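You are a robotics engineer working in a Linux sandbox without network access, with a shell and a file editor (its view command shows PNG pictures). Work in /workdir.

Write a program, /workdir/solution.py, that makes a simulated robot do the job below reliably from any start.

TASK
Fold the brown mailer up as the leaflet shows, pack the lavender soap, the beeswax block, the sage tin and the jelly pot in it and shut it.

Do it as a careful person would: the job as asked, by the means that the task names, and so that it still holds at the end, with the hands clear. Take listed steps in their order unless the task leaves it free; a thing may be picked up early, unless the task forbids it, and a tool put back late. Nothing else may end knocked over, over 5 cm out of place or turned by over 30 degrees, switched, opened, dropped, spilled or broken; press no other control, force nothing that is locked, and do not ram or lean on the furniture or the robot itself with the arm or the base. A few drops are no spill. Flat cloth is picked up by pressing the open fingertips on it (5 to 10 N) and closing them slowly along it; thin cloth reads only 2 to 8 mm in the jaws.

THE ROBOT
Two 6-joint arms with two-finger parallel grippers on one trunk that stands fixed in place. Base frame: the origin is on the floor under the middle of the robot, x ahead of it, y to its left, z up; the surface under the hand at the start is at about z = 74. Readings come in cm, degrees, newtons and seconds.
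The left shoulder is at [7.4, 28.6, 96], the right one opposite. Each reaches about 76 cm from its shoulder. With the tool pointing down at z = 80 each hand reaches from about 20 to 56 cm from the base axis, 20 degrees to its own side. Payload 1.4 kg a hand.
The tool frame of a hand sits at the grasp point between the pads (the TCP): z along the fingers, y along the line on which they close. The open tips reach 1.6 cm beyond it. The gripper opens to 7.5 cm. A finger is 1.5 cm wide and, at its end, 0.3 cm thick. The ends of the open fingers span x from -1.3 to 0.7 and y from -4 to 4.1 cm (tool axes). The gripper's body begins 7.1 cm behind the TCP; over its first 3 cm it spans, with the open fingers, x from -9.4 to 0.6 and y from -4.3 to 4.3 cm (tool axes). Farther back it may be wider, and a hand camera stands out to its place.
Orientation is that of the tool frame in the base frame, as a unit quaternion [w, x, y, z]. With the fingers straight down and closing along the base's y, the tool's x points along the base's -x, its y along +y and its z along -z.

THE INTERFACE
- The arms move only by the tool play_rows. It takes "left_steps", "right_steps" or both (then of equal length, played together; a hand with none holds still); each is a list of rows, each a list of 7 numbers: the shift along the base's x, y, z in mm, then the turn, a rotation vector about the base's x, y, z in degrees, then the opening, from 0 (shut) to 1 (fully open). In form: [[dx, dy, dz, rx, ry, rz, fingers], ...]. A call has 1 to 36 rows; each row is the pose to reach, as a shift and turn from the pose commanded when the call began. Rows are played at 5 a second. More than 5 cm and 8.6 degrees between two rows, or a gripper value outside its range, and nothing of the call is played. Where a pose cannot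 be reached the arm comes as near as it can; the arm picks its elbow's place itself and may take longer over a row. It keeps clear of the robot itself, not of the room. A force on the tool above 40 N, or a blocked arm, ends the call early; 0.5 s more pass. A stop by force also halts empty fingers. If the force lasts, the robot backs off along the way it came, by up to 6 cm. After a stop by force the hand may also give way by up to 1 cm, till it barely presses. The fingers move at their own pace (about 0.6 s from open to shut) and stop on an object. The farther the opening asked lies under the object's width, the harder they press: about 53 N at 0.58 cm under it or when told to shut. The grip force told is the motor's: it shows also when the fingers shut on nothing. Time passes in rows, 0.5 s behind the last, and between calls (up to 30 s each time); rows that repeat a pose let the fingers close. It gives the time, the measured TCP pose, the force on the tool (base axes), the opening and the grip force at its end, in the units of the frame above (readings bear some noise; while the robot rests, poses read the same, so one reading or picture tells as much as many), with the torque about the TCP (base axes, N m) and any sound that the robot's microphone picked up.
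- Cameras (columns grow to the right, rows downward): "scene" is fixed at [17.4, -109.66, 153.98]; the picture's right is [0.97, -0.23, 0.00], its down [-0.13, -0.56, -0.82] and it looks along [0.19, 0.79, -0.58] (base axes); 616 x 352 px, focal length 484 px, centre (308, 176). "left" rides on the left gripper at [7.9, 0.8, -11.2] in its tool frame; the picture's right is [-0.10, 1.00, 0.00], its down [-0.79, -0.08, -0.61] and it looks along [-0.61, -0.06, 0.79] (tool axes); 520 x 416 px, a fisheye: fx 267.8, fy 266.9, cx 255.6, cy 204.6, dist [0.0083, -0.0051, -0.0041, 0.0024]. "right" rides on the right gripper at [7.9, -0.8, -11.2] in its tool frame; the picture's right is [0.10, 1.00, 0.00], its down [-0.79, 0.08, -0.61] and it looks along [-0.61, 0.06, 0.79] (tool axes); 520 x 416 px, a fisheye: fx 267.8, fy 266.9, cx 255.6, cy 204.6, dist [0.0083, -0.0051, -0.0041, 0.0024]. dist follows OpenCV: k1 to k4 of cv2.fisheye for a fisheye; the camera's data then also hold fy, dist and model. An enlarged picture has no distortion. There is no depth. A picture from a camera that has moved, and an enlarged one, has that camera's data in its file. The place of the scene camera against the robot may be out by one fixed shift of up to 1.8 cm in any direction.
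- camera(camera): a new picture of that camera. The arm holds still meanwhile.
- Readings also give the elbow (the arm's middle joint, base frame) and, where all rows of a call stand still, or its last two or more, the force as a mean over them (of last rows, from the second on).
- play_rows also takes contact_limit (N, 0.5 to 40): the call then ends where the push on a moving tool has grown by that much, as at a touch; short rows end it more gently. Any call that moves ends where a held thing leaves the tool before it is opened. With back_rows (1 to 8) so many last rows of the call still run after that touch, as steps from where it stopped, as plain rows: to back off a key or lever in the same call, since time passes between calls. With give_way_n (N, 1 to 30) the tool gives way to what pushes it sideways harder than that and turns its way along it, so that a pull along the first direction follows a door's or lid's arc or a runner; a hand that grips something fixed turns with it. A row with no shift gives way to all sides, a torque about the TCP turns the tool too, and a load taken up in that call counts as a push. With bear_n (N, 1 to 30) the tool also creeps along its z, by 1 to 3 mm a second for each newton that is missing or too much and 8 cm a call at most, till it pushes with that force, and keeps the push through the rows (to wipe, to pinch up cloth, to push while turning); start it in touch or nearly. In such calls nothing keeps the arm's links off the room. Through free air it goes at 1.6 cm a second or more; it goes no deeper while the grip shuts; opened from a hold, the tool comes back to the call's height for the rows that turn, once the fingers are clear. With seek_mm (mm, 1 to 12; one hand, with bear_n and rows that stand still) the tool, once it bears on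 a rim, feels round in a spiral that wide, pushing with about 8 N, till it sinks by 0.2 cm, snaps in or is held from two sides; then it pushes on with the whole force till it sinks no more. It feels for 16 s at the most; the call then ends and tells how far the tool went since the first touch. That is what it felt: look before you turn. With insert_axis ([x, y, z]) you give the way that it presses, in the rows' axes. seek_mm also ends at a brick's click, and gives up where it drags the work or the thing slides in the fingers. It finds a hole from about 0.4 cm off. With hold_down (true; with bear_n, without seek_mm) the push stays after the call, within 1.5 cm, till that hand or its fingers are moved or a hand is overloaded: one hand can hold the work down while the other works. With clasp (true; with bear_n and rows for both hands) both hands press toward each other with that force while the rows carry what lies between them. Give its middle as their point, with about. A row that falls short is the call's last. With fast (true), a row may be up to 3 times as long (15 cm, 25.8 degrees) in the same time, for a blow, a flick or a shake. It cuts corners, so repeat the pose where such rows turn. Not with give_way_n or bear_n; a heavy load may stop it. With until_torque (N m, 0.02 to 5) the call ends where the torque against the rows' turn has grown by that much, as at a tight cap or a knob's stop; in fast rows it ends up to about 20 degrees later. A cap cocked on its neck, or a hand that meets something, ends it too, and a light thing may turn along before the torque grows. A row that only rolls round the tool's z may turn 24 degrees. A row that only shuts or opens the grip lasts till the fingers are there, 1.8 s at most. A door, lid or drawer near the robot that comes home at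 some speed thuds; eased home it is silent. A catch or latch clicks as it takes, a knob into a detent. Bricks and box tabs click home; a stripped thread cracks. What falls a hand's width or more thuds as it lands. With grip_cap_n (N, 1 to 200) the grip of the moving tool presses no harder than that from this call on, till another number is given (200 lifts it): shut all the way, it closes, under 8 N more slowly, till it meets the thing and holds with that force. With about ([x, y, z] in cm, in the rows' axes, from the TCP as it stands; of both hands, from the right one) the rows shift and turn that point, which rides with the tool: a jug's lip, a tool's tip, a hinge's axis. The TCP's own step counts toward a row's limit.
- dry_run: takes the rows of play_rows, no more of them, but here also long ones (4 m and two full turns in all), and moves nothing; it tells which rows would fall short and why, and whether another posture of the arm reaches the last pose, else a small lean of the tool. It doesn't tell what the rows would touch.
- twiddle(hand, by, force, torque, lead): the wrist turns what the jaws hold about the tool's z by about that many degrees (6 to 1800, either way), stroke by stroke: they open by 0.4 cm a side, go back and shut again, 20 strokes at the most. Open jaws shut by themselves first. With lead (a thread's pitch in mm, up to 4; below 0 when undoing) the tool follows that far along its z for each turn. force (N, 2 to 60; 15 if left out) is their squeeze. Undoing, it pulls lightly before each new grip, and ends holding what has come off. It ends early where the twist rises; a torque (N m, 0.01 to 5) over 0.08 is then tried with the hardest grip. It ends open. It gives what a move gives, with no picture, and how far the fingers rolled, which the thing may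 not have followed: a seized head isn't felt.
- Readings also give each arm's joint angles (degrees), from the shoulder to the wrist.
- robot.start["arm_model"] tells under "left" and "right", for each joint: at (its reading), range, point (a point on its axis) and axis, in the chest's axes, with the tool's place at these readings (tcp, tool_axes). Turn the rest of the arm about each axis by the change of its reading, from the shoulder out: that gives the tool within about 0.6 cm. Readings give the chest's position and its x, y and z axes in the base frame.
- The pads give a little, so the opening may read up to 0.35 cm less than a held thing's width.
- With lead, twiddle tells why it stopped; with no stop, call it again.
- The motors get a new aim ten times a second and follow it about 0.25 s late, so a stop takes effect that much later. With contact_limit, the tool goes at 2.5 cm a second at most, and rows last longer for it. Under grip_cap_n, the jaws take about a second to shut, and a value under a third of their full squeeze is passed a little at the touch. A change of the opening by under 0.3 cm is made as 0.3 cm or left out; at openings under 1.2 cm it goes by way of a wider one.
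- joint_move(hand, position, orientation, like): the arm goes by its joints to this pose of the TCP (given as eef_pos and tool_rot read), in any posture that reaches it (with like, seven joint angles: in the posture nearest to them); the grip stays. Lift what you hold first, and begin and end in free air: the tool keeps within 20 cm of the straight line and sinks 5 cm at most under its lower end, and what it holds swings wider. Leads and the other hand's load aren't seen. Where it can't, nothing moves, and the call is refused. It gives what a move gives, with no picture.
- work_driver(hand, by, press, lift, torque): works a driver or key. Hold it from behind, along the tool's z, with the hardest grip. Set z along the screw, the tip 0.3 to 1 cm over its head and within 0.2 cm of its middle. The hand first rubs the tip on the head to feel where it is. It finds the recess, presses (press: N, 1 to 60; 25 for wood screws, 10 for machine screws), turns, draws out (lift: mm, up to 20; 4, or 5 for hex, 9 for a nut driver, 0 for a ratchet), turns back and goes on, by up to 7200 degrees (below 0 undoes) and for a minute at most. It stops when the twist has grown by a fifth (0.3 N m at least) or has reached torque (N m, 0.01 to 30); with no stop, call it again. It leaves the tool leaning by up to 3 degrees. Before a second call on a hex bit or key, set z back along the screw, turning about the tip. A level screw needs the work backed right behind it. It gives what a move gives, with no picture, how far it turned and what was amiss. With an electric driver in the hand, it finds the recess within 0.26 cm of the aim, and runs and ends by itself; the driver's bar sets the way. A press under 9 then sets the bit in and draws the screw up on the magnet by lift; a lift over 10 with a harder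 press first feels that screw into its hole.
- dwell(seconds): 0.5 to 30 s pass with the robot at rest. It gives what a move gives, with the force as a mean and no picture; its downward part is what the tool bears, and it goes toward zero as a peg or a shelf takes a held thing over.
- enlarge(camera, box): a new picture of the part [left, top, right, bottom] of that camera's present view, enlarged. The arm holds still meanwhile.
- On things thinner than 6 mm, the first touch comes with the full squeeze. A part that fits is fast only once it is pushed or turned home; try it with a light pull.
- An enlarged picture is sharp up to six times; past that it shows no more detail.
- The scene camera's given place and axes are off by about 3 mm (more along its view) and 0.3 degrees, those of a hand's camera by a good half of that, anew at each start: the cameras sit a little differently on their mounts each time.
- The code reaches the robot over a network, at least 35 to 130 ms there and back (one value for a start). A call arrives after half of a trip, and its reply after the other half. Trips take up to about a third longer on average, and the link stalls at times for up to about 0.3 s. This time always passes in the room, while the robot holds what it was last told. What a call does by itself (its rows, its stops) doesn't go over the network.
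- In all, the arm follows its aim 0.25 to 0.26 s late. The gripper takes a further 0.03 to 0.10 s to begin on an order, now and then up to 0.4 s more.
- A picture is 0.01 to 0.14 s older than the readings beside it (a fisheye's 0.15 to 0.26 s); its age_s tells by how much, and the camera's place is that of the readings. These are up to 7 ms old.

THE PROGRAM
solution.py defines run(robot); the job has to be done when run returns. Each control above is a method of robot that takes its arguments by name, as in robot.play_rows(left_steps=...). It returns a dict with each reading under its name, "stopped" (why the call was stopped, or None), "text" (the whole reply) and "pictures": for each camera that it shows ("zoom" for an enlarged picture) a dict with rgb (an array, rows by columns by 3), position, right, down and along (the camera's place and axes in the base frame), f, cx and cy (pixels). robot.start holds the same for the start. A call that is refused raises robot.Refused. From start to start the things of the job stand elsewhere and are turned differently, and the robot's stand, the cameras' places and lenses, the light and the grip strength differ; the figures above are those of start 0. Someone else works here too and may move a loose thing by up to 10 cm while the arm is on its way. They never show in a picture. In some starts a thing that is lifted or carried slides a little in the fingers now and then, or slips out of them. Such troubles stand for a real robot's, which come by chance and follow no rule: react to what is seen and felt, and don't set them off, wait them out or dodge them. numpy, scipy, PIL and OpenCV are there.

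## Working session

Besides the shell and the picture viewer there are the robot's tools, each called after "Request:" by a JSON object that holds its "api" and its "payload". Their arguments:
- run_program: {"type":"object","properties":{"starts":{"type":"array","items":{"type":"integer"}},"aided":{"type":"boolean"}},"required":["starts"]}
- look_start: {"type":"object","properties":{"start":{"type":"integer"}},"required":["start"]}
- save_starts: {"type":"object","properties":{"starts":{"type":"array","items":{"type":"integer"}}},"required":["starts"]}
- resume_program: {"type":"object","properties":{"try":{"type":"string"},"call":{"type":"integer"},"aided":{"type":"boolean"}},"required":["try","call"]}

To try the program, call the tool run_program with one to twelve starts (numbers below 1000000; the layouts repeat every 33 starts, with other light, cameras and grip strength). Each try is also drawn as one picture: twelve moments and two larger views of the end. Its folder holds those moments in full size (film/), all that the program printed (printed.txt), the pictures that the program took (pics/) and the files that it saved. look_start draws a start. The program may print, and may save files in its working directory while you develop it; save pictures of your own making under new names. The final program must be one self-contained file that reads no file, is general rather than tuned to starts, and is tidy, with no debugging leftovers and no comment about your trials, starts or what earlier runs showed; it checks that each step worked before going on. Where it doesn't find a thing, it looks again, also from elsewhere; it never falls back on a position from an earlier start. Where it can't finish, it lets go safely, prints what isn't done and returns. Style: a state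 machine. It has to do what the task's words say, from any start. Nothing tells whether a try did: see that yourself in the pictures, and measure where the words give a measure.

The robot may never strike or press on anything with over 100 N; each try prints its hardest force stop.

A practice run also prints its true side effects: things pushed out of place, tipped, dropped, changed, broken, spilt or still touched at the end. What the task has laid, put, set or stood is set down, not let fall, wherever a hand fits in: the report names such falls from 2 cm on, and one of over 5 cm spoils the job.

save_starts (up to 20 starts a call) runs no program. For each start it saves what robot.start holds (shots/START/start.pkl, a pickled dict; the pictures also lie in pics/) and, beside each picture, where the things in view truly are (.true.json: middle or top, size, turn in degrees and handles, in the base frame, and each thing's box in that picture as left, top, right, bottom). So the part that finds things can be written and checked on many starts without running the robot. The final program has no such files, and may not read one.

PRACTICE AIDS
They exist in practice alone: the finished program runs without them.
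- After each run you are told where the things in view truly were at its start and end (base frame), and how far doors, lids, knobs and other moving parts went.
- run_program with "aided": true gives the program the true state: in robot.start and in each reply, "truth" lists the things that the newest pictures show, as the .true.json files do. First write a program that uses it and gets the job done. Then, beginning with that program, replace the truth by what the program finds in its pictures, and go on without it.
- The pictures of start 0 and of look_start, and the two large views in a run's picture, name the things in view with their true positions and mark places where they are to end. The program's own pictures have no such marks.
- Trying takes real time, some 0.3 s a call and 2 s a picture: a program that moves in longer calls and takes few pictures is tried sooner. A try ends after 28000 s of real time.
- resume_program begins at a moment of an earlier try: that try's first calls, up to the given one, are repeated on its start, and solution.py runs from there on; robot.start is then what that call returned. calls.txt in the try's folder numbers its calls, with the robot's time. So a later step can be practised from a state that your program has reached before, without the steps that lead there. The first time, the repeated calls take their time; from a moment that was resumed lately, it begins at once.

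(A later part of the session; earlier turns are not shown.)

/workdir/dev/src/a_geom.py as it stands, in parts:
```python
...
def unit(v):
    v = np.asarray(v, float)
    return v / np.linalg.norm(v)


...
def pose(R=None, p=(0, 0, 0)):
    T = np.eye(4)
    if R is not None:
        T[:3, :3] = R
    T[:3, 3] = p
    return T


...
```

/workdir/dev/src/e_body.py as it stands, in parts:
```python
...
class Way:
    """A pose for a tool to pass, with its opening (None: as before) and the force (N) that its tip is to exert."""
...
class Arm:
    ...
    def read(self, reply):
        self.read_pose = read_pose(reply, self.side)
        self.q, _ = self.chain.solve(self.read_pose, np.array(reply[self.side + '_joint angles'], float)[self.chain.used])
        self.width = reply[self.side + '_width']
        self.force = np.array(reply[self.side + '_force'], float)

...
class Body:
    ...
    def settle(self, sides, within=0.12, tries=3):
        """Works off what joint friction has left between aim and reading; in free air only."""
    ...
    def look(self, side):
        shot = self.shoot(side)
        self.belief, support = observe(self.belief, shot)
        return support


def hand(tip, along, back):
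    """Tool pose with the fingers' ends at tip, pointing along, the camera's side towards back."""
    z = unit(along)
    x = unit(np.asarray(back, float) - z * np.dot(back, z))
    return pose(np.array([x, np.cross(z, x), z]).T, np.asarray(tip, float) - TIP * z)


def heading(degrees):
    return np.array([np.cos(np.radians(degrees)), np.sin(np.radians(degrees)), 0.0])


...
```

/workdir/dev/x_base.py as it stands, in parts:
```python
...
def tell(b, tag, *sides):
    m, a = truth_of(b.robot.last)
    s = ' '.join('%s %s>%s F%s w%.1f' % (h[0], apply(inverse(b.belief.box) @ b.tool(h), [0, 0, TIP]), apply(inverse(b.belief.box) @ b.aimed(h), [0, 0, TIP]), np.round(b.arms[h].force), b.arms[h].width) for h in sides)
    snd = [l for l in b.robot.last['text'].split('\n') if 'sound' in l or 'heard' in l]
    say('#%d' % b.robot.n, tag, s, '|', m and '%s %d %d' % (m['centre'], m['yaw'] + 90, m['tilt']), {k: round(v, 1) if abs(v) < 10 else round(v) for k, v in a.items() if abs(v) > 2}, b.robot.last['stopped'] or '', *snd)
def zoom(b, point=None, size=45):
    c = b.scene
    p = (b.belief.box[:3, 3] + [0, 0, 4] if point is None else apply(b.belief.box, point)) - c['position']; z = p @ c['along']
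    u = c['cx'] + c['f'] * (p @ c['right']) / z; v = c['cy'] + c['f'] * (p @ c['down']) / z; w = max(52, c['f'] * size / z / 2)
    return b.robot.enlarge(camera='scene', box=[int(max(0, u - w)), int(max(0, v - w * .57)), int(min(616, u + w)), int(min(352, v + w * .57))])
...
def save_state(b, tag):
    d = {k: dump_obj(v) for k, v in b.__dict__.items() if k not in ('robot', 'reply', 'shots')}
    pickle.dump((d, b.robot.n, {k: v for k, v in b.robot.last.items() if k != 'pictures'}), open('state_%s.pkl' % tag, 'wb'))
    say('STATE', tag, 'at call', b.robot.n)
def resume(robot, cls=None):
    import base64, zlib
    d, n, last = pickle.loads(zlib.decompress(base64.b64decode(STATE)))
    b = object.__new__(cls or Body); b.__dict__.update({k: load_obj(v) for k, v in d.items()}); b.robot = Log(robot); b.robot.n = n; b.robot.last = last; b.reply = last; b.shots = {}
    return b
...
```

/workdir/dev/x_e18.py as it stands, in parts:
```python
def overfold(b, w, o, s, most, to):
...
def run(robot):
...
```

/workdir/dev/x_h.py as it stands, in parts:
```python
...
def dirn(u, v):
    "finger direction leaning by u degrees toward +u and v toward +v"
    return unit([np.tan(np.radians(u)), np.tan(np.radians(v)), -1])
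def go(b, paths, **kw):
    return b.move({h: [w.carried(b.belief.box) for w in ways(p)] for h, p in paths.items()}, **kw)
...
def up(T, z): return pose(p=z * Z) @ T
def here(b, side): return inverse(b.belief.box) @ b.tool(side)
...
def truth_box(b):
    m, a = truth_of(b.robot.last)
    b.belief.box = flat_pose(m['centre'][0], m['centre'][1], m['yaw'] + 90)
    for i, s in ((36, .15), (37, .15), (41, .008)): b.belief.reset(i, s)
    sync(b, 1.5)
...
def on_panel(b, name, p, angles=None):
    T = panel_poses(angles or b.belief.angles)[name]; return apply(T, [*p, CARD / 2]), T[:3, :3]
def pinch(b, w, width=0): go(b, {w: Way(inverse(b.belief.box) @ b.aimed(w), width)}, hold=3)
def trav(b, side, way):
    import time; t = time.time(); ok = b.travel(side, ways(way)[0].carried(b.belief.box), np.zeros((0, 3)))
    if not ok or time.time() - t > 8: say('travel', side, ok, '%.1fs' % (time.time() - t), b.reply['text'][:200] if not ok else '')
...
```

```bash
cd /workdir/dev; cat src/e_body.py src/f_plan.py
```

```text
# ---------------------------------------------------------------- moving the arms

OPEN = 7.5
TIP = 1.6


class Trouble(Exception):
    """A step did not go as it should."""


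class Way:
    """A pose for a tool to pass, with its opening (None: as before) and the force (N) that its tip is to exert."""

    def __init__(self, T, grip=None, push=(0, 0, 0)):
        self.T, self.grip, self.push = T, grip, np.array(push, float)

    def carried(self, frame):
        return Way(frame @ self.T, self.grip, frame[:3, :3] @ self.push)


def ways(path):
    return [w if isinstance(w, Way) else Way(w) for w in (path if isinstance(path, list) else [path])]


class Arm:
    def __init__(self, side, chain, reply):
        self.side, self.chain = side, chain
        self.read(reply)
        self.rest()
        self.grip = min(self.width, OPEN)

    def read(self, reply):
        self.read_pose = read_pose(reply, self.side)
        self.q, _ = self.chain.solve(self.read_pose, np.array(reply[self.side + '_joint angles'], float)[self.chain.used])
        self.width = reply[self.side + '_width']
        self.force = np.array(reply[self.side + '_force'], float)

    def rest(self):
        self.command, self.aim, self.lead, self.push = self.read_pose, self.q.copy(), np.zeros(6), np.zeros(3)

    def commanded(self, aim, lead, push):
        """The pose to ask for, so that the soft joints stand at aim while the tip pushes."""
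        T, points, axes = self.chain.forward(aim)
        torque = np.cross(axes, apply(T, TIP * Z) - points) @ push / 100
        q = aim + lead + np.degrees(torque / JOINT_STIFFNESS)
        return self.chain.forward(np.clip(q, self.chain.range[:, 0] + 2.5, self.chain.range[:, 1] - 2.5))[0]


class Body:
    """The two arms, moved by where their tools truly are."""

    def __init__(self, robot):
        self.robot = robot
        chains = make_chains(robot.start)
        self.arms = {side: Arm(side, chains[side], robot.start) for side in SIDES}
        self.belief = Belief(chains)

    def tool(self, side):
        return self.belief.tool(side, self.arms[side].q)

    def aimed(self, side):
        return self.belief.tool(side, self.arms[side].aim)

    def take(self, reply):
        for side, arm in self.arms.items():
            before = arm.q
            arm.read(reply)
            self.belief.joints_moved(side, arm.q - before)
        self.reply = reply

    def play(self, plans, **options):
        """Plays rows of (joint aim, lead against friction, push, opening) for one or both arms."""
        for first in range(0, len(next(iter(plans.values()))), 36):
            steps, asked = {}, {}
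            for side, plan in plans.items():
                arm = self.arms[side]
                asked[side] = [(arm.commanded(*row[:3]), *row) for row in plan[first:first + 36]]
                steps[side + '_steps'] = [[*(10 * (T[:3, 3] - arm.command[:3, 3])).tolist(),
                                           *np.degrees(rotvec(T[:3, :3] @ arm.command[:3, :3].T)).tolist(),
                                           float(np.clip(grip / OPEN, 0, 1))] for T, _, _, _, grip in asked[side]]
            reply = self.robot.play_rows(**steps, **options)
            self.take(reply)
            short = dict(re.findall(r'(left|right) hand out of reach.*?row (\d+)', reply['text']))
            last = min(map(int, short.values()), default=0) - 1
            for side in plans:
                arm = self.arms[side]
                arm.command, arm.aim, arm.lead, arm.push, arm.grip = asked[side][last]
                if reply['stopped'] or side in short:
                    arm.rest()
            if reply['stopped'] or short:
                return False
        return True

    def move(self, paths, speed=2.5, hold=0, ramp=3.0, leading=0.85, **options):
        """Takes the tools along their ways (base frame), the two in step; speed is in cm a row."""
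        paths = {side: [Way(self.aimed(side), self.arms[side].grip, self.arms[side].push)] + ways(path) for side, path in paths.items()}
        legs = max(len(path) for path in paths.values()) - 1
        counts = np.ones(legs, int)
        for path in paths.values():
            path += [path[-1]] * (legs + 1 - len(path))
            for i, (a, b) in enumerate(zip(path, path[1:])):
                distance, angle = gap(a.T, b.T)
                strain = np.linalg.norm(b.push - a.push)
                counts[i] = max(counts[i], 1 + int(max(distance / speed, angle / min(6.0, 4 * speed)) + strain / ramp))
        plans = {side: [] for side in paths}
        for side, path in paths.items():
            arm = self.arms[side]
            q, lead, grip = arm.aim, arm.lead, arm.grip
            for a, b, count in zip(path, path[1:], counts):
                before, grip = grip, grip if b.grip is None else b.grip
                for s in np.arange(1, count + 1) / count:
                    aim, room = self.belief.joints_for(side, blend(a.T, b.T, s), q)
                    if room < 1.0:
                        raise Trouble(f'the {side} hand cannot reach {np.round(b.T[:3, 3], 1)}')
                    lead = np.clip(lead + np.clip(3 * (aim - q), -0.6, 0.6), -leading * JOINT_FRICTION, leading * JOINT_FRICTION)
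                    q = aim
                    plans[side].append((q, lead, a.push + s * (b.push - a.push), before + s * (grip - before)))
            plans[side] += [plans[side][-1]] * hold
        return self.play(plans, **options)

    def balls(self, side):
        centres, radii = arm_balls(self.belief, side, self.arms[side].q, self.arms[side].width)
        return centres[0], radii

    def posture(self, side, T):
        q, room = self.belief.joints_for(side, T, None)
        if room < 1.0:
            q, room = self.belief.joints_for(side, T, self.arms[side].aim)
        if room < 1.0:
            raise Trouble(f'the {side} hand cannot reach {np.round(T[:3, 3], 1)}')
        return q

    def travel(self, side, way, cloud, load=None):
        """Takes one tool through free air to a pose, around the mailer and a cloud of other things."""
        arm, way = self.arms[side], ways(way)[0]
        grip = arm.grip if way.grip is None else way.grip
        cloud = np.vstack([cloud, mailer_points(self.belief.box, self.belief.angles)])
        route = Route(self.belief, side, max(grip, arm.width), cloud, self.balls(OTHER[side]), load)
        path = route.find(arm.aim, self.posture(side, way.T))
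        if path is None:
            raise Trouble(f'no free way for the {side} hand to {np.round(way.T[:3, 3], 1)}')
        plan, lead = [], arm.lead
        for a, b in zip(path, path[1:]):
            poses = [arm.chain.forward(a + s * (b - a))[0] for s in np.linspace(0, 1, 9)]
            distance, angle = 8 * np.max([gap(A, B) for A, B in zip(poses, poses[1:])], axis=0)
            count = 1 + int(max(distance / 2.6, angle / 6.0))
            for s in np.arange(1, count + 1) / count:
                lead = np.clip(lead + np.clip(3 * (b - a) / count, -0.6, 0.6), -0.85 * JOINT_FRICTION, 0.85 * JOINT_FRICTION)
                plan.append((a + s * (b - a), lead, np.zeros(3)))
            if len(path) > 2:
                plan.append(plan[-1])
        grips = np.linspace(arm.grip, grip, len(plan) + 1)[1:]
        return self.play({side: [(*row, g) for row, g in zip(plan, grips)]})

    def settle(self, sides, within=0.12, tries=3):
        """Works off what joint friction has left between aim and reading; in free air only."""
        for _ in range(tries):
            plans = {}
            for side in sides:
                arm = self.arms[side]
                distance, angle = gap(self.tool(side), self.aimed(side))
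                if distance > within or angle > 10 * within:
                    miss = arm.aim - arm.q
                    pull = arm.lead + miss
                    back = (miss * pull < 0.25 * JOINT_FRICTION * np.abs(miss)) & (np.abs(miss) > 0.15)
                    lead = np.where(back, np.sign(miss) * 0.7 * JOINT_FRICTION, arm.lead + 0.9 * miss)
                    plans[side] = [(arm.aim, np.clip(lead, -2.5 * JOINT_FRICTION, 2.5 * JOINT_FRICTION), arm.push, arm.grip)]
            if not plans:
                return
            self.play(plans)

    def felt(self, side, height):
        """The lowest corner of the fingertips rests on something of this height."""
        arm = self.arms[side]
        corners = apply(self.tool(side), [(x, y * (arm.width / 2 + t), TIP) for x in (-0.6, 0.6) for y in (-1, 1) for t in (0, 0.3)])
        lowest = corners[corners[:, 2].argmin()]
        miss = height - lowest[2]
        if abs(miss) < 1.0:
            self.belief = self.belief.measured(self.belief.arm_jacobian(side, arm.q, lowest)[2], miss, 0.05)
        return miss

    def shoot(self, side):
        view = View(self.robot.camera(camera=side)['pictures'][side])
        arm = self.arms[side]
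        return dict(side=side, view=view, q=arm.q.copy(), mount=inverse(arm.read_pose) @ view.read_pose, width=arm.width)

    def look(self, side):
        shot = self.shoot(side)
        self.belief, support = observe(self.belief, shot)
        return support


def hand(tip, along, back):
    """Tool pose with the fingers' ends at tip, pointing along, the camera's side towards back."""
    z = unit(along)
    x = unit(np.asarray(back, float) - z * np.dot(back, z))
    return pose(np.array([x, np.cross(z, x), z]).T, np.asarray(tip, float) - TIP * z)


def heading(degrees):
    return np.array([np.cos(np.radians(degrees)), np.sin(np.radians(degrees)), 0.0])


def leaning(towards, degrees):
    """Finger direction: down, leaning by degrees towards a heading."""
    return heading(towards) * np.sin(np.radians(degrees)) - Z * np.cos(np.radians(degrees))


# ---------------------------------------------------------------- keeping clear of things

PLATE_FRONT, PLATE_TOP = 15.0, 90.5
BLADE = ((1.2, -0.5, 0.4), (0.0, -1.5, 0.55), (-1.5, -2.8, 1.0), (-3.0, -4.0, 1.5), (-4.4, -5.4, 2.1), (-5.6, -8.2, 2.3))


def hand_balls(width):
    """Balls (x, y, z, radius; tool frame) that fill the hand, the fingers first."""
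    fingers = [(x, s * min(width / 2 + t / 2, 4.3 - t / 2), z, max(t / 2, 0.3))
               for z, far, t in BLADE for s in (1, -1)
               for x in np.linspace(0.65 - max(t / 2, 0.3), far, 2 + int(-far / 1.8))]
    body = [(x, y, -7.55, 1.25) for x in (-8.3, -5.7, -3.1, -0.5) for y in (-3.2, -1.1, 1.1, 3.2)]
    wrist = [(-4.45, 0, z, 3.2) for z in (-11.0, -14.5, -18.0)]
    camera = [(7.9, 0, -11.2, 2.2), (4.5, 0, -11.3, 1.0), (2.5, 0, -11.3, 1.0), (0, 0, -11.3, 1.5)]
    return np.array(fingers + body + wrist + camera), len(fingers)


def arm_balls(belief, side, Q, width, load=None):
    """Centres (postures, balls, 3) and radii of the balls that fill hand and forearm."""
    joints, foot, tip = belief.errors(side)
    R, p, points, axes = belief.chains[side].forward_many(np.atleast_2d(Q) + joints)
    balls, _ = hand_balls(width)
    if load is not None:
        balls = np.vstack([balls, load])
    s = np.linspace(0, 1, 6)[None, :, None]
    centres = np.concatenate([np.einsum('nij,mj->nmi', R, balls[:, :3] + tip) + p[:, None],
                              points[:, 2:3] * (1 - s) + points[:, 3:4] * s,
                              points[:, 4:5] + 1.5 * axes[:, 4:5]], axis=1) + foot
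    return centres, np.r_[balls[:, 3], 6.5, 6.5, 6.0, 5.2, 4.4, 4.4, 4.0]


def make_panel_points(step=0.7):
    grid = np.stack(np.meshgrid(np.arange(-13, 31, step), np.arange(-24, 24, step)), -1).reshape(-1, 2)
    points = {}
    for i, name in enumerate(NAMES):
        inner = grid[inside_outline(PANELS[name][3], grid)]
        points[name] = np.vstack([np.c_[inner, np.full(len(inner), CARD / 2)], EDGE_PLACE[EDGE_PANEL == i]])
    return points


PANEL_POINTS = make_panel_points()


def mailer_points(box, angles, names=NAMES):
    poses = panel_poses(angles)
    return np.vstack([apply(box @ poses[name], PANEL_POINTS[name]) for name in names])


def room_to_plate(centres, radii):
    beyond = np.maximum(centres[..., [0, 2]] - (PLATE_FRONT, PLATE_TOP), 0)
    return (np.linalg.norm(beyond, axis=-1) - radii).min(axis=-1)


def room_between(centres, radii, others, other_radii):
    d = np.linalg.norm(centres[..., :, None, :] - others[..., None, :, :], axis=-1)
    return (d - radii[:, None] - other_radii).min(axis=(-1, -2))


class Route:
    """Finds a way in joint space that keeps one arm off the table, the robot and a cloud of points."""

    def __init__(self, belief, side, width, cloud, other, load=None):
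        self.belief, self.side, self.width, self.load = belief, side, width, load
        self.tree, self.other = cKDTree(cloud), other
        self.range = belief.chains[side].range + (6, -6)
        self.random = np.random.default_rng(0)

    def room(self, Q):
        """Per posture: room (cm) to the things, the table, the robot's plate and the other arm."""
        centres, radii = arm_balls(self.belief, self.side, Q, self.width, self.load)
        things = (self.tree.query(centres, distance_upper_bound=12.0)[0] - radii).min(axis=1)
        table = (centres[..., 2] - radii).min(axis=1) - TABLE
        return np.c_[things, table, room_to_plate(centres, radii), room_between(centres, radii, *self.other)]

    def free(self, a, b):
        count = 2 + int(np.abs(b - a) @ (0.9, 0.9, 0.8, 0.5, 0.4, 0.25) / 1.2)
        Q = a + np.linspace(0, 1, count)[:, None] * (b - a)
        need = np.tile((2.2, 2.0, 1.0, 3.5), (count, 1))
        for end, room in self.ends:
            away = np.abs(Q - end) @ (0.7, 0.7, 0.6, 0.4, 0.3, 0.15)
            need = np.minimum(need, room - 0.25 + 0.12 * np.maximum(away[:, None] - 3, 0))
        return (self.room(Q[::4]) >= need[::4]).all() and (self.room(Q) >= need).all()

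    def find(self, start, goal):
        self.ends = list(zip((start, goal), self.room(np.array([start, goal]))))
        if self.free(start, goal):
            return [start, goal]
        trees = [[[start]], [[goal]]]
        for attempt in range(700):
            mine, theirs = trees[attempt % 2], trees[1 - attempt % 2]
            spread = np.array([14, 14, 16, 18, 18, 20]) * min(0.4 + attempt / 60, 2.0)
            aim = start + self.random.random() * (goal - start) + spread * self.random.normal(size=6)
            aim = np.clip(aim, *self.range.T)
            branch = min(mine, key=lambda path: np.abs(path[-1] - aim).sum())
            reach = np.abs(aim - branch[-1]).max()
            aim = branch[-1] + (aim - branch[-1]) * min(1.0, self.random.uniform(4, 40) / reach)
            if not self.free(branch[-1], aim):
                continue
            mine.append(branch + [aim])
            for path in sorted(theirs, key=lambda path: np.abs(path[-1] - aim).sum())[:2]:
                if self.free(aim, path[-1]):
                    whole = mine[-1] + path[::-1]
                    return self.shortened(whole if attempt % 2 == 0 else whole[::-1])
        return None

    def shortened(self, path):
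        for _ in range(2):
            path = [a + s * (b - a) for a, b in zip(path, path[1:]) for s in (0, 0.5)] + [path[-1]]
            short, i = [path[0]], 0
            while i < len(path) - 1:
                i = next((j for j in range(len(path) - 1, i + 1, -1) if self.free(path[i], path[j])), i + 1)
                short.append(path[i])
            path = short
        return path
```

```bash
cd /workdir/dev; cat x_base.py x_h.py; for f in x_e14.py x_e15.py x_e18.py build.py last.sh pics.sh kin.py lib.py sl.py; do echo "#### $f"; cat $f; done
```

```text
import json, pickle
class Log:
    """dev wrapper: records every call"""
    def __init__(s, robot):
        s.r = robot; s.start = robot.start; s.Refused = robot.Refused; s.log = []; s.last = robot.start
        s.f = open('log.pkl', 'wb'); s.n = 0; s.add('start', {}, robot.start)
    def add(s, name, kw, r):
        pickle.dump(dict(n=s.n, name=name, kw=kw, r={k: v for k, v in r.items() if k != 'pictures'}), s.f); s.f.flush()
    def __getattr__(s, name):
        def call(**kw):
            r = getattr(s.r, name)(**kw); s.n += 1; s.add(name, kw, r); s.last = r
            return r
        return call

np.set_printoptions(precision=1, suppress=True, linewidth=200)
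TN = {'front wall': 'front', 'back wall': 'back', 'lid': 'lid', 'tuck flap': 'tuck'}
for _s, _n in (('L', 'left'), ('R', 'right')):
    TN.update({_n + ' outer wall': 'outer' + _s, _n + ' wall top': 'top' + _s, _n + ' inner wall': 'inner' + _s, _n + ' front ear': 'frontear' + _s, _n + ' back ear': 'backear' + _s, _n + ' lid wing': 'wing' + _s})
def truth_of(r):
    T = {t['name']: t for t in r.get('truth', [])}
    return T.get('brown mailer'), {TN[n[13:]]: t['now'] for n, t in T.items() if n[13:] in TN}
def tell(b, tag, *sides):
    m, a = truth_of(b.robot.last)
    s = ' '.join('%s %s>%s F%s w%.1f' % (h[0], apply(inverse(b.belief.box) @ b.tool(h), [0, 0, TIP]), apply(inverse(b.belief.box) @ b.aimed(h), [0, 0, TIP]), np.round(b.arms[h].force), b.arms[h].width) for h in sides)
    snd = [l for l in b.robot.last['text'].split('\n') if 'sound' in l or 'heard' in l]
    say('#%d' % b.robot.n, tag, s, '|', m and '%s %d %d' % (m['centre'], m['yaw'] + 90, m['tilt']), {k: round(v, 1) if abs(v) < 10 else round(v) for k, v in a.items() if abs(v) > 2}, b.robot.last['stopped'] or '', *snd)
def zoom(b, point=None, size=45):
    c = b.scene
    p = (b.belief.box[:3, 3] + [0, 0, 4] if point is None else apply(b.belief.box, point)) - c['position']; z = p @ c['along']
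    u = c['cx'] + c['f'] * (p @ c['right']) / z; v = c['cy'] + c['f'] * (p @ c['down']) / z; w = max(52, c['f'] * size / z / 2)
    return b.robot.enlarge(camera='scene', box=[int(max(0, u - w)), int(max(0, v - w * .57)), int(min(616, u + w)), int(min(352, v + w * .57))])
def dev_start(robot):
    b = Body(Log(robot)); b.scene = {k: v for k, v in robot.start['pictures']['scene'].items() if k != 'rgb'}; m, _ = truth_of(robot.start)
    b.belief.box = flat_pose(m['centre'][0], m['centre'][1], m['yaw'] + 90)
    for i, s in ((36, .5), (37, .5), (41, .01)): b.belief.reset(i, s)
    return b
def dump_obj(o):
    if isinstance(o, (Belief, Chain, Arm)) or type(o).__name__ in ('Goods', 'Item'): return ('OBJ', type(o).__name__, {k: dump_obj(v) for k, v in o.__dict__.items()})
    if isinstance(o, dict): return {k: dump_obj(v) for k, v in o.items()}
    return o
def load_obj(o):
    if isinstance(o, tuple) and len(o) == 3 and isinstance(o[0], str) and o[0] == 'OBJ':
        r = object.__new__(globals()[o[1]]); r.__dict__.update({k: load_obj(v) for k, v in o[2].items()}); return r
    if isinstance(o, dict): return {k: load_obj(v) for k, v in o.items()}
    return o
def save_state(b, tag):
    d = {k: dump_obj(v) for k, v in b.__dict__.items() if k not in ('robot', 'reply', 'shots')}
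    pickle.dump((d, b.robot.n, {k: v for k, v in b.robot.last.items() if k != 'pictures'}), open('state_%s.pkl' % tag, 'wb'))
    say('STATE', tag, 'at call', b.robot.n)
def resume(robot, cls=None):
    import base64, zlib
    d, n, last = pickle.loads(zlib.decompress(base64.b64decode(STATE)))
    b = object.__new__(cls or Body); b.__dict__.update({k: load_obj(v) for k, v in d.items()}); b.robot = Log(robot); b.robot.n = n; b.robot.last = last; b.reply = last; b.shots = {}
    return b
def say(*a):
    with open('say.txt', 'a') as f: print(*a, file=f)

def dev_look(self, side):
    shot = self.shoot(side); prior = self.belief
    self.belief, share = observe(prior, shot)
    m, a = truth_of(self.robot.last); B = self.belief
    pickle.dump((dump_obj(prior), {k: v for k, v in shot.items() if k != 'view'}, {k: v for k, v in self.robot.last['pictures'][side].items()}, m, a), open('look_%d.pkl' % self.robot.n, 'wb'))
    say('   #%d look %s %s' % (self.robot.n, side[0], share and round(share, 2)), B.box[:2, 3], '%.1f' % yaw_of(B.box), ' '.join('%s %.0f~%.0f(%s)' % (k, v, B.doubts[k], '%.0f' % a[k] if k in a else '?') for k, v in B.angles.items() if prior.doubts[k] > 2.6))
    return share
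Body.look = dev_look
def pad(tip, along, back, push, width):
    "the trailing finger's inner pad ends at tip"
    T = hand(tip, along, back)
    return T @ pose(p=[0, np.sign(T[:3, 1] @ push) * width / 2, 0])
def dirn(u, v):
    "finger direction leaning by u degrees toward +u and v toward +v"
    return unit([np.tan(np.radians(u)), np.tan(np.radians(v)), -1])
def go(b, paths, **kw):
    return b.move({h: [w.carried(b.belief.box) for w in ways(p)] for h, p in paths.items()}, **kw)
def sync(b, spread=3):
    m, a = truth_of(b.robot.last)
    for k, v in a.items(): b.belief.expect(k, v, spread if abs(v) > 1 else .2)
def up(T, z): return pose(p=z * Z) @ T
def here(b, side): return inverse(b.belief.box) @ b.tool(side)
def press(b, side, T, force=18, height=CARD):
    go(b, {side: Way(up(T, -.3), None, -4 * Z)}, speed=.7); m = b.felt(side, TABLE + height)
    go(b, {side: Way(here(b, side), None, -force * Z)}); say('press miss %.2f' % m)
def let_go(b, side, z=3):
    T = here(b, side); go(b, {side: [T, up(T, z)]}, speed=1.2)
def tip_of(b, side): return apply(here(b, side), TIP * Z)
def flick(b, w, name, e, hd, back, F=4., fw=10, top=45):
    "friction lift"
    p = heading(hd); e = np.array([*e, .05])
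    L = lambda tip: pad(tip, unit(-Z + np.tan(np.radians(fw)) * p), heading(back), p, 3)
    trav(b, w, Way(L(e - .9 * p + 1.5 * Z), 3)); b.settle([w]); b.belief.nudged(.2, .7); b.look(w)
    go(b, {w: [L(e - .9 * p - .5 * Z)]}, speed=.5); go(b, {w: Way(L(e - .9 * p), 3, -6 * Z)}, leading=0); m = b.felt(w, TABLE)
    for f in (4, 2.5, 1, -.5, -2):
        go(b, {w: Way(L(e), 3, F * p - f * Z)}, speed=.5, leading=0); d = (here(b, w)[:3, 3] - L(e)[:3, 3]) @ p; tell(b, 'slide %.1f d=%.2f' % (f, d), w)
        if d > 0: break
    def arc(psi, f):
        T = panel_poses({name: psi})[name]
        return Way(L(apply(T, e)), 3, f * T[:3, :3] @ p + 4 * Z)
    go(b, {w: [arc(8, F), arc(25, F), arc(top, F)]}, speed=.8, ramp=4, leading=0); tell(b, 'lifted', w)
    T = here(b, w); go(b, {w: [T, pose(p=-4 * p) @ T]}, speed=1.2); tell(b, 'off', w)
def units(phi): return min(phi, 14) + .37 * max(phi - 14, 0)
def wall_way(e, phi, r, v, along, back, k=.03, off=.4):
    "e=+1 back wall, -1 front wall"
    a = np.radians(phi); out = np.array([e * np.cos(a), 0, np.sin(a)]); n = np.array([-e * np.sin(a), 0, np.cos(a)])
    return Way(hand(np.array([6.15 * e, v, .14]) + r * out - off * n, along, back), 0, k * 19 * units(phi) / r * n)
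def spatula(s, e, lean=62, yaw=22, width=4):
    a = np.cos(np.radians(yaw)) * leaning(-90 * s, lean) + np.sin(np.radians(yaw)) * e * X
    return lambda tip: pad(tip, a, -e * X, Z, width)
def wall_pt(e, phi, r, v, off=.14):
    a = np.radians(phi); out = np.array([e * np.cos(a), 0, np.sin(a)]); n = np.array([-e * np.sin(a), 0, np.cos(a)])
    return np.array([6.15 * e, v, .14]) + r * out - off * n, 19 * (units(phi) + 3) / r * n
def insist(b, w, T, f, extra, k, tag='', rounds=3, speed=.7, grip=None):
    "go to T pushing with k*f + extra; raise k until the tip is there along f"
    n = unit(f)
    for i in range(rounds):
        go(b, {w: Way(T, grip, k * f + extra)}, speed=speed)
        lag = apply(T, TIP * Z) - tip_of(b, w); d = lag @ n
        if abs(d) < .35 or (d < 0 and i): break
        k = np.clip(k + 2.2 * d / np.linalg.norm(f), 0, 22 / np.linalg.norm(f))
        if d < 0: break
    tell(b, '%s k=%.3f F=%.1f lag=%.1f n=%d' % (tag, k, k * np.linalg.norm(f), d, i), w)
    return k
def hold_at(b, o, u, v, s, force=28, look=False, du=10, dv=25, grip=0, cam=-120):
    H = hand([u, v, CARD + .25], dirn(du, dv * s), heading(cam * s))
    go(b, {o: Way(up(H, 3), grip)}); b.settle([o], .3)
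    if look: b.look(o)
    press(b, o, H, force); tell(b, 'hold', o)
def truth_box(b):
    m, a = truth_of(b.robot.last)
    b.belief.box = flat_pose(m['centre'][0], m['centre'][1], m['yaw'] + 90)
    for i, s in ((36, .15), (37, .15), (41, .008)): b.belief.reset(i, s)
    sync(b, 1.5)
def rest_of(most): return .63 * max(most - 14, 0)
def strain(phi, most): return phi - rest_of(max(phi, most))
def wall_at(e, phi, r, v, off):
    a = np.radians(phi); out = np.array([e * np.cos(a), 0, np.sin(a)]); n = np.array([-e * np.sin(a), 0, np.cos(a)])
    return np.array([6.15 * e, v, .14]) + r * out - off * n, n
def shove(b, w, o, wws, share=.6, speed=.8):
    "worker along ways; the holder leans against the level part of the push"
    H = inverse(b.belief.box) @ b.aimed(o); fz = b.arms[o].push[2]
    go(b, {w: wws, o: [Way(H, None, [-share * x.push[0], -share * x.push[1], fz]) for x in wws]}, speed=speed)
def on_panel(b, name, p, angles=None):
    T = panel_poses(angles or b.belief.angles)[name]; return apply(T, [*p, CARD / 2]), T[:3, :3]
def pinch(b, w, width=0): go(b, {w: Way(inverse(b.belief.box) @ b.aimed(w), width)}, hold=3)
def trav(b, side, way):
    import time; t = time.time(); ok = b.travel(side, ways(way)[0].carried(b.belief.box), np.zeros((0, 3)))
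    if not ok or time.time() - t > 8: say('travel', side, ok, '%.1fs' % (time.time() - t), b.reply['text'][:200] if not ok else '')
def hold_at(b, o, u, v, s, force=28, look=False, du=10, dv=25, grip=0, cam=-120):
    H = hand([u, v, CARD + .25], dirn(du, dv * s), heading(cam * s))
    trav(b, o, Way(up(H, 3), grip)); b.settle([o], .3)
    if look: b.look(o)
    press(b, o, H, force); tell(b, 'hold', o)
#### x_e14.py
def hold_at(b, o, u, v, s, force=28, look=False):
    H = hand([u, v, CARD + .25], dirn(10, 25 * s), heading(-120 * s))
    go(b, {o: Way(up(H, 3), 0)})
    if look: b.settle([o]); b.look(o)
    press(b, o, H, force); tell(b, 'hold', o)
def run(robot):
    b = dev_start(robot); w, o, s = 'left', 'right', 1
    go(b, {'left': hand([-2, 12, 16], dirn(5, -10), heading(160)), 'right': hand([-2, -12, 16], dirn(5, 10), heading(200))})
    b.look('left'); b.look('right')
    hold_at(b, o, 3, -3, s, look=True)
    flick(b, w, 'backearL', (8.9, 15.2), -90, 180, top=50); sync(b)
    let_go(b, o); hold_at(b, o, 9.5, -11, s, 18)
    save_state(b, 'a')
    S = spatula(1, 1, 64, 15, 5)
    go(b, {w: [Way(S([11, 18, 3]), 5), S([11, 16.5, .7])]}, speed=1.5); b.settle([w]); b.look(w)
    go(b, {w: [S([11, 15.3, .2]), S([11, 14, .2]), S([11, 11, .4])]}, speed=.7); zoom(b); tell(b, 'under', w)
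    for v, z in ((9.8, .7), (8.5, .7), (7.5, .7)):
        go(b, {w: S([11, v, z])}, speed=.5); zoom(b); tell(b, 'under', w)
    b.shoot(w)
    let_go(b, o, 4); tell(b, 'free', w); hold_at(b, o, 1.5, -1, s, 28); zoom(b); tell(b, 'held', w)
    save_state(b, 'b')
    k = .045
    for phi in (20, 35, 50):
        t, f = wall_pt(1, phi, 5, 7.8); k = insist(b, w, S(t), f, 0 * Z, k, 'push %d' % phi); zoom(b)
    go(b, {w: [S(wall_pt(1, 18, 5, 8)[0]), S([11, 12, 2]), S([11, 17.5, 2])]}, speed=1); zoom(b); tell(b, 'off', w); sync(b)
    save_state(b, 'c')
#### x_e15.py
def run(robot):
    b = resume(robot); w, o, s = 'left', 'right', 1
    truth_box(b); let_go(b, o, 3); hold_at(b, o, -1, 3, s, 32, du=20)
    F = lambda tip, du=0, dv=-62: hand(tip, dirn(du, dv), -X)
    go(b, {w: [Way(F([16, 19, 4]), 0), F([16, 16, 1.2])]}, speed=1.5); b.settle([w]); b.look(w)
    go(b, {w: F([16, 10.8, .9])}, speed=.7); tell(b, 'under', w); zoom(b)
    k, most = 1.5, 43
    def at(phi, r, v, T=F, off=.6):
        p, n = wall_at(1, phi, r, v, off); return Way(T(p), 0, k * max(0, strain(phi, most)) / r * n)
    for phi in (30, 50, 65, 80):
        shove(b, w, o, [at(phi, 10.3, 10.3)]); tell(b, 'push %d' % phi, w, o)
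    zoom(b); most = 75
    shove(b, w, o, [at(55, 10.3, 10.3), at(25, 10.3, 10.3)]); tell(b, 'relaxed', w)
    shove(b, w, o, [at(20, 7.5, 8)]); tell(b, 'moved', w); zoom(b)
    for phi in (45, 70, 90, 110):
        shove(b, w, o, [at(phi, 7.5, 7.5, lambda p: F(p, 0, -55))]); tell(b, 'push %d' % phi, w, o)
    zoom(b); b.robot.dwell(seconds=20); tell(b, 'dwelt', w, o); most = 110
    shove(b, w, o, [at(80, 7.5, 7.5), at(48, 7.5, 7.5), at(45, 7.5, 17)]); tell(b, 'relaxed', w); zoom(b)
    save_state(b, 'a')
#### x_e18.py
def overfold(b, w, o, s, most, to):
    hold_at(b, o, -1, -14.5 * s, s, 28, du=5, dv=32, cam=-170)
    F = lambda tip: hand(tip, dirn(0, -58 * s), -X)
    def at(phi, r=11, v=10.5, off=.6):
        p, n = wall_at(1, phi, r, v * s, off); return Way(F(p), 0, 35 * max(0, strain(phi, most)) / strain(max(phi, most), most) / r * n)
    a = rest_of(most) - 14
    trav(b, w, at(a, v=17)); b.settle([w]); b.look(w); go(b, {w: at(a)})
    shove(b, w, o, [at(p) for p in np.linspace(a, to, 8)[1:]]); tell(b, 'pushed', w, o); zoom(b)
    most = to; a = rest_of(most) - 14
    shove(b, w, o, [at(p) for p in np.linspace(to, a, 5)[1:]] + [at(a, v=17)]); let_go(b, o, 4); b.belief.expect('back', a + 10, 9); b.belief.nudged(.5, 2); b.look(w); b.look(o); tell(b, 'relaxed', w)
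def run(robot):
    b = resume(robot); w, o, s = 'left', 'right', 1
    truth_box(b); let_go(b, o, 5)
    overfold(b, w, o, s, 98, 137)
    trav(b, o, hand([-4, -24, 14], dirn(5, 32), heading(-170)))
    p, R = on_panel(b, 'wingL', (19.5, 11.6), {**b.belief.angles, 'wingL': 8}); out = R @ X; a = unit(-R[:, 1] * np.cos(.6) - out * np.sin(.6))
    G = hand(p, a, -out)
    trav(b, w, Way(pose(p=-6 * a) @ G, 5)); b.settle([w]); b.look(w)
    go(b, {w: G}, speed=1); b.settle([w], .25); pinch(b, w); tell(b, 'pinched', w); zoom(b)
    goal = flat_pose(41, 0, 0); T = here(b, w)
    b.move({w: [up(b.belief.box @ T, .5), up(goal @ T, .5), goal @ T]}, speed=1.5); b.belief.box = goal; b.settle([w], .3); b.belief.nudged(1, 3); b.look(w); b.look(o); tell(b, 'carried', w); zoom(b)
    save_state(b, 'a')
    T = here(b, w); go(b, {w: up(about(T[:3, 3], Y, 8) @ T, 2.2)}, speed=1); b.settle([w], .3); zoom(b); tell(b, 'tilted', w)
    P = lambda tip, lean=34, g=7.5: pad(tip, leaning(5, lean), heading(-85), X, g)
    trav(b, o, Way(P([-14.5, -4, 6]), 7.5)); go(b, {o: P([-14, -4, .6])}); b.settle([o]); go(b, {o: P([-11.2, -4, .4])}, speed=.7); b.settle([o], .2); zoom(b); tell(b, 'under', o)
    go(b, {w: T}, speed=1); pinch(b, w, 5); go(b, {w: pose(p=-7 * a) @ G}); tell(b, 'released', w); zoom(b)
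    save_state(b, 'b')
    w, o, s = o, w, -s
    hold_at(b, o, 1.5, 4, s, 32, du=3, dv=32, cam=-90); zoom(b)
    def at(phi, most=0, r=4.6):
        p, n = wall_at(-1, phi, r, -4, .14); g = np.interp(phi, [20, 60], [7.5, 3]); lean = np.interp(phi, [60, 140], [34, 20])
        if phi < 54:
            p = wall_at(-1, phi, 6.23, -4, .14)[0] + (6.23 - r) * leaning(0, 34); n = unit(n + .8 * X)
        return Way(P(p, lean, g), g, 42 * max(0, strain(phi, most)) / strain(max(phi, most), most) / r * n)
    for phi in (35, 60, 90, 120, 150):
        shove(b, w, o, [at(phi - 15), at(phi)]); tell(b, 'push %d' % phi, w, o); zoom(b)
    shove(b, w, o, [at(125, 150), at(100, 150), at(70, 150)]); go(b, {w: pose(p=[-1, 0, 5]) @ here(b, w)}); b.belief.expect('front', 80, 12); b.belief.nudged(.5, 2); b.look(w); zoom(b); tell(b, 'relaxed', w)
    save_state(b, 'd')
#### build.py
import sys,glob
def text(extra=()):
    return ''.join(open(f).read() for f in sorted(glob.glob('/workdir/dev/src/*.py')))+''.join('\n\n'+open(f).read() for f in extra)
if __name__=='__main__':
    import base64,zlib
    args=[a for a in sys.argv[1:] if ':' not in a]; t=text(['/workdir/dev/x_base.py']+['/workdir/dev/'+a for a in args] if args else [])
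    for a in sys.argv[1:]:
        if ':' in a:
            k,tag=a.split(':'); f=glob.glob('/workdir/runs/%s*/state_%s.pkl'%(k,tag))[0]
            import pickle; print(f, 'call', pickle.load(open(f,'rb'))[1])
            t+='\nSTATE=%r\n'%base64.b64encode(zlib.compress(open(f,'rb').read()))
    compile(t,'solution.py','exec')
    open('/workdir/solution.py','w').write(t)
#### last.sh
#!/bin/bash
# prints say.txt (and any traceback) of the newest run(s)
n=$(ls /workdir/runs | sed 's/_.*//' | sort -n | tail -1)
for d in /workdir/runs/${n}_*; do echo "== $d"; cat $d/say.txt 2>/dev/null | tail -n ${1:-100}; tail -n 12 $d/printed.txt; done
#### pics.sh
#!/bin/bash
# montage of pictures of the newest run: pics.sh pattern cols scale [tail n]
n=$(ls /workdir/runs | sed 's/_.*//' | sort -n | tail -1)
cd /workdir/dev; python3 mont.py m.png ${2:-3} ${3:-1} $(ls /workdir/runs/${n}_*/pics/*${1}*.png | sort -V | tail -n ${4:-12})
#### kin.py
from lib import *
exec(open('/workdir/dev/x_h.py').read())
exec(open('/workdir/dev/src/e_body.py').read())
CH=make_chains(load_start(15))
def ik(side,T,q=None): return CH[side].solve(T,q)
def hand_points(w):
    P=[]
    for s in(1,-1):
        for z,x,t in((1.6,-.6,.3),(0,-1.9,.55),(-1,-2.8,.8),(-3,-4.7,1.5),(-4.5,-6.4,2.1),(-5.5,-9.4,2.3)):
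            for xx in(x,(x+.65)/2,.65):
                for y in(w/2,min(w/2+t,4.4)): P.append((xx,s*y,z))
    P+=[(x,y,z) for x in(-9.4,-4.4,.6) for y in(-4.3,0,4.3) for z in(-6.5,-8.6)]
    P+=[(7.9+a,b,-11.2+c) for a in(-1.3,1.3) for b in(-2,2) for c in(-1.3,1.3)]
    P+=[(-4.45+2.85*np.cos(a),2.85*np.sin(a),z) for a in np.arange(8)*np.pi/4 for z in(-12,-18.5)]
    return np.array(P)
def low(T,w,skip=0):
    P=hand_points(w); P=P[P[:,2]<-.5]; return apply(T,P)[:,2].min()
#### lib.py
import sys,glob,json,pickle,os
for _f in sorted(glob.glob('/workdir/dev/src/*.py')): exec(compile(open(_f).read(),_f,'exec'))
np.set_printoptions(precision=2,suppress=True,linewidth=200)
def load_pic(path):
    c=json.load(open(path[:-3]+'json')); c['rgb']=cv2.imread(path)[...,::-1].copy(); return c
def load_start(i): return pickle.load(open(f'/workdir/shots/{i}/start.pkl','rb'))
def start_truth(i):
    T={}
    for c in ['scene','left','right']:
        for t in json.load(open(f'/workdir/shots/{i}/pics/000_{c}.true.json'))['things']: T[t['name']]=t
    return T
def true_box(T):
    c=T['brown mailer']['centre']; a=T['brown mailer']['yaw']+90
    if 'brown mailer left inner wall' in T and 'brown mailer right inner wall' in T:
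        d=np.array(T['brown mailer left inner wall']['handles'][0])-T['brown mailer right inner wall']['handles'][0]; a=np.degrees(np.arctan2(-d[0],d[1]))
    return flat_pose(c[0],c[1],a)
def draw(view,cam_in_box,angles,sc=2,color=(0,255,0),im=None):
    if im is None: im=cv2.resize(view.rgb[...,::-1],None,fx=sc,fy=sc,interpolation=cv2.INTER_CUBIC)
    poses=panel_poses(angles); Ci=inverse(cam_in_box)
    Ts=np.array([poses[n] for n in NAMES])[EDGE_PANEL]
    P=np.einsum('nij,nj->ni',Ts[:,:3,:3],EDGE_PLACE)+Ts[:,:3,3]
    s=np.sign(np.einsum('ni,ni->n',Ts[:,:3,2],cam_in_box[:3,3]-P)); P=P+Ts[:,:3,2]*s[:,None]*CARD/2
    w,b=first_hit(poses,cam_in_box[:3,3],P)
    for p,v in zip(view.project(apply(Ci,P)),b>0.97):
        if v and abs(p).max()<5000: cv2.circle(im,tuple(int(x) for x in ((p+.5)*sc-.5)*16),16,color,-1,cv2.LINE_AA,4)
    return im
def load_log(d):
    L=[]
    with open(d+'/log.pkl','rb') as f:
        while True:
            try: L.append(pickle.load(f))
            except (EOFError,pickle.UnpicklingError): break
    fs=[f for f in sorted(glob.glob(d+'/pics/*.png'),key=lambda f:int(os.path.basename(f).split('_')[0])) if not os.path.basename(f).startswith('000')]
    pe=[e for e in L if e['name'] in('camera','enlarge')]
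    for e,f in zip(pe[::-1],fs[::-1]): e['pic']=f
    return L
def runs(n=1): return sorted(glob.glob('/workdir/runs/*'),key=lambda d:int(os.path.basename(d).split('_')[0]))[-n:]
def rundir(k): return glob.glob('/workdir/runs/%03d_*'%k)[0]
def rp(r,h):
    q=r[h+'_tool_rot']; return pose(Rot.from_quat([*q[1:],q[0]]).as_matrix(),r[h+'_eef_pos'])
def load_look(k,n):
    exec(open('/workdir/dev/x_base.py').read(),globals())
    pr,shot,pic,m,a=pickle.load(open(rundir(k)+'/look_%d.pkl'%n,'rb')); shot['view']=View(pic); return load_obj(pr),shot,m,a
def show_look(b,shot,sc=1.4): return draw(shot['view'],b.camera(shot['side'],shot['q'],shot['mount'])[0],b.angles,sc)
#### sl.py
# sl.py run n1 n2 ... : re-run observe on logged looks and draw them
from lib import *
import time
ims=[]
for n in sys.argv[2:]:
    pr,shot,m,a=load_look(int(sys.argv[1]),int(n)); t=time.time(); b,sh=observe(pr,shot)
    print(n,sh and round(sh,2),'%.1fs'%(time.time()-t),b.box[:2,3],round(yaw_of(b.box),1),m and (m['centre'],m['yaw']+90),' '.join('%s %.0f>%.0f~%.1f(%s)'%(k,pr.angles[k],v,b.doubts[k],a.get(k,'?')) for k,v in b.angles.items() if pr.doubts[k]>2.6))
    ims.append(show_look(b,shot,1.4 if len(sys.argv)<5 else 1))
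while len(ims)>3 and len(ims)%3: ims.append(0*ims[0])
cv2.imwrite('m.png',np.vstack([np.hstack(ims[i:i+3]) for i in range(0,len(ims),3)]))
```

View /workdir/start0/pics/000_scene.png

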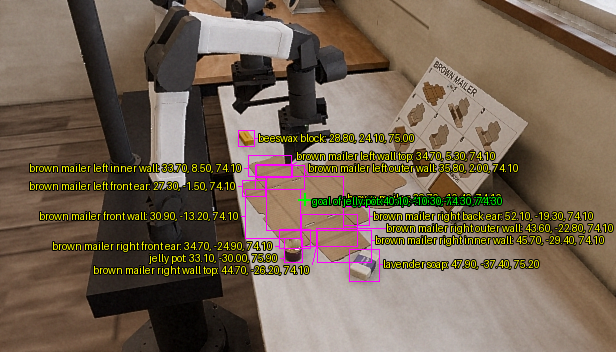

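```bash
cd /workdir; ls runs | tail -5; ls runs/038_start15 runs/038_start15/pics; cat runs/038_start15/say.txt; python3 -c "
import json
for t in json.load(open('shots/15/pics/000_scene.true.json'))['things']: print(t)
" | cut -c1-420
```

```text
034_start15
035_start15
036_start15
037_start15
038_start15
runs/038_start15:
calls.txt
film
film.png
log.pkl
look_103.pkl
look_111.pkl
look_112.pkl
look_92.pkl
look_98.pkl
look_99.pkl
pics
printed.txt
say.txt
solution.py
state_a.pkl

runs/038_start15/pics:
103_zoom.json
103_zoom.png
116_left.json
116_left.png
120_zoom.json
120_zoom.png
124_left.json
124_left.png
125_right.json
125_right.png
129_left.json
129_left.png
133_zoom.json
133_zoom.png
138_left.json
138_left.png
139_right.json
139_right.png
140_zoom.json
140_zoom.png
press miss 0.14
#87 hold r [ -1.8 -15.    0.2]>[ -1.5 -14.8   0.5] F[ 3.  2. 22.] w0.0 | [31.5, -1.9, 74.2] 11 0 {'backearL': 13} 
   #92 look l 0.94 [31.6 -1.9] 11.1 
#94 pushed l [-2.2 11.1  7.6]>[-1.5 10.5  8.1] F[1. 3. 2.] w0.0 r [ -1.5 -15.    0.2]>[ -1.4 -14.8   0.5] F[ 2.  2. 22.] w0.0 | [31.5, -1.9, 74.2] 11 0 {'wingL': 11} 
   #98 look l 0.81 [31.6 -2. ] 11.5 back 65~1(?)
   #99 look r 0.66 [31.4 -2. ] 11.1 
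#99 relaxed l [11.6 16.8  9.6]>[11.8 16.9  9.7] F[-3. -2.  1.] w0.0 | [31.5, -1.9, 74.2] 11 0 {'backearL': 8.0} 
   #103 look l 0.59 [31.3 -2. ] 11.2 
#105 pinched l [11.5 11.7 12.3]>[11.4 11.6 12.4] F[-1.  1.  2.] w0.2 | [31.2, -2.1, 74.1] 13 0 {'wingL': 7.2, 'backearL': 8.0, 'back': 63} 
   #111 look l 0.62 [42.2 -0.1] 2.8 
   #112 look r 0.86 [41.9 -0.9] 2.5 
#112 carried l [11.2 11.9 12.5]>[11.  12.1 12.2] F[1. 0. 3.] w0.2 | [40.8, -0.8, 74.2] 4 0 {'wingL': 4.6, 'backearL': 8.0, 'back': 63} 
STATE a at call 113
{'name': 'brown mailer', 'centre': [34.4, 0.3, 74.1], 'size': [19.6, 12.3, 0.3], 'yaw': -90.0, 'tilt': 0, 'foot_top_z': [74.0, 74.3], 'box': [309, 186, 370, 233]}
{'name': 'lavender soap', 'centre': [55.4, -23.8, 75.2], 'size': [7.0, 4.4, 2.4], 'yaw': -66.0, 'tilt': 0, 'foot_top_z': [74.0, 76.4], 'box': [291, 146, 306, 162]}
{'name': 'brown mailer inside', 'top': [34.8, 0.3, 74.3], 'size': [15.2, 9.6], 'yaw': -90.0}
{'name': 'beeswax block', 'centre': [42.8, 37.0, 75.0], 'size': [6.4, 3.2, 2.0], 'yaw': -31.0, 'tilt': 0, 'foot_top_z': [74.0, 76.0], 'box': [245, 277, 273, 304]}
{'name': 'sage tin', 'centre': [64.9, 20.8, 75.2], 'size': [4.9, 4.9, 2.4], 'yaw': 13.0, 'tilt': 0, 'foot_top_z': [74.0, 76.4], 'box': [195, 217, 215, 236]}
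{'name': 'jelly pot', 'centre': [63.5, -21.9, 75.9], 'size': [4.3, 4.3, 3.9], 'yaw': -15.0, 'tilt': 0, 'foot_top_z': [74.0, 77.9], 'box': [266, 143, 280, 159]}
{'name': 'brown mailer left outer wall', 'centre': [34.3, 13.3, 74.1], 'moves': 'turns', 'axis': [1.0, 0.01, 0.0], 'pivot': [34.3, 10.2, 74.1], 'now': 0.0, 'shut_open': [90.0, 0.0], 'box': [300, 224, 354, 249]}
{'name': 'brown mailer right outer wall', 'centre': [34.5, -12.7, 74.1], 'moves': 'turns', 'axis': [-1.0, -0.01, 0.0], 'pivot': [34.5, -9.5, 74.1], 'now': 0.0, 'shut_open': [90.0, 0.0], 'box': [329, 177, 375, 194]}
{'name': 'brown mailer left wall top', 'centre': [34.3, 16.8, 74.1], 'moves': 'turns', 'axis': [1.0, 0.01, 0.0], 'pivot': [34.3, 16.5, 74.1], 'now': 0.0, 'shut_open': [90.0, 0.0], 'box': [301, 239, 347, 250]}
{'name': 'brown mailer left front ear', 'centre': [25.2, 12.5, 74.1], 'handles': [[25.5, 14.7, 74.1]], 'moves': 'turns', 'axis': [1.0, 0.01, 0.0], 'pivot': [25.0, 9.8, 74.1], 'now': -0.0, 'shut_open': [90.0, 0.0], 'box': [350, 233, 378, 251]}
{'name': 'brown mailer right wall top', 'centre': [34.5, -16.1, 74.1], 'moves': 'turns', 'axis': [-1.0, -0.01, 0.0], 'pivot': [34.5, -15.8, 74.1], 'now': 0.0, 'shut_open': [90.0, 0.0], 'box': [340, 175, 374, 182]}
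{'name': 'brown mailer right front ear', 'centre': [25.3, -12.0, 74.1], 'handles': [[25.8, -14.2, 74.1]], 'moves': 'turns', 'axis': [-1.0, -0.01, 0.0], 'pivot': [25.1, -9.2, 74.1], 'now': -0.0, 'shut_open': [90.0, 0.0], 'box': [371, 184, 392, 198]}
{'name': 'brown mailer left inner wall', 'centre': [34.3, 20.3, 74.1], 'handles': [[34.2, 22.6, 74.1]], 'moves': 'turns', 'axis': [1.0, 0.01, 0.0], 'pivot': [34.3, 17.2, 74.1], 'now': 0.0, 'shut_open': [90.0, 0.0], 'box': [293, 241, 346, 267]}
{'name': 'brown mailer right inner wall', 'centre': [34.6, -19.6, 74.1], 'handles': [[34.6, -21.9, 74.1]], 'moves': 'turns', 'axis': [-1.0, -0.01, 0.0], 'pivot': [34.5, -16.5, 74.1], 'now': 0.0, 'shut_open': [90.0, 0.0], 'box': [340, 165, 377, 181]}
{'name': 'brown mailer right back ear', 'centre': [43.7, -11.8, 74.1], 'handles': [[43.3, -14.0, 74.1]], 'moves': 'turns', 'axis': [-1.0, -0.01, 0.0], 'pivot': [43.9, -9.1, 74.1], 'now': 0.0, 'shut_open': [90.0, 0.0], 'box': [310, 175, 332, 187]}
{'name': 'brown mailer front wall', 'centre': [25.1, 0.3, 74.1], 'moves': 'turns', 'axis': [-0.01, 1.0, 0.0], 'pivot': [28.3, 0.3, 74.1], 'now': 0.0, 'shut_open': [90.0, 0.0], 'box': [354, 194, 392, 238]}
```

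```bash
cd /workdir/dev; python3 - <<'E'
t=open('x_e18.py').read()
head=t[:t.index('def run')]
open('x_h.py','a').write(head)
open('x_e19.py','w').write('''def run(robot):
    b = resume(robot); w, o, s = 'left', 'right', 1
    T = here(b, w); pinch(b, w, 5); go(b, {w: T @ pose(p=[0, 0, -7])}); b.look(w); truth_box(b)
    overfold(b, w, o, s, 115, 160)
    trav(b, o, hand([-4, -24, 14], dirn(5, 32), heading(-170)))
    save_state(b, 'a')
    p, R = on_panel(b, 'wingL', (19.5, 11.6), {**b.belief.angles, 'wingL': 8}); out = R @ X; a = unit(-R[:, 1] * np.cos(.6) - out * np.sin(.6))
    G = hand(p, a, -out)
    trav(b, w, Way(pose(p=-6 * a) @ G, 5)); b.settle([w]); b.look(w)
    go(b, {w: G}, speed=1); b.settle([w], .25); pinch(b, w); tell(b, 'pinched', w); zoom(b)
'''+t[t.index("    T = here(b, w); go(b, {w: up(about"):])
E
python3 build.py x_h.py x_e19.py 038:a
```

```text
/workdir/runs/038_start15/state_a.pkl call 113
```

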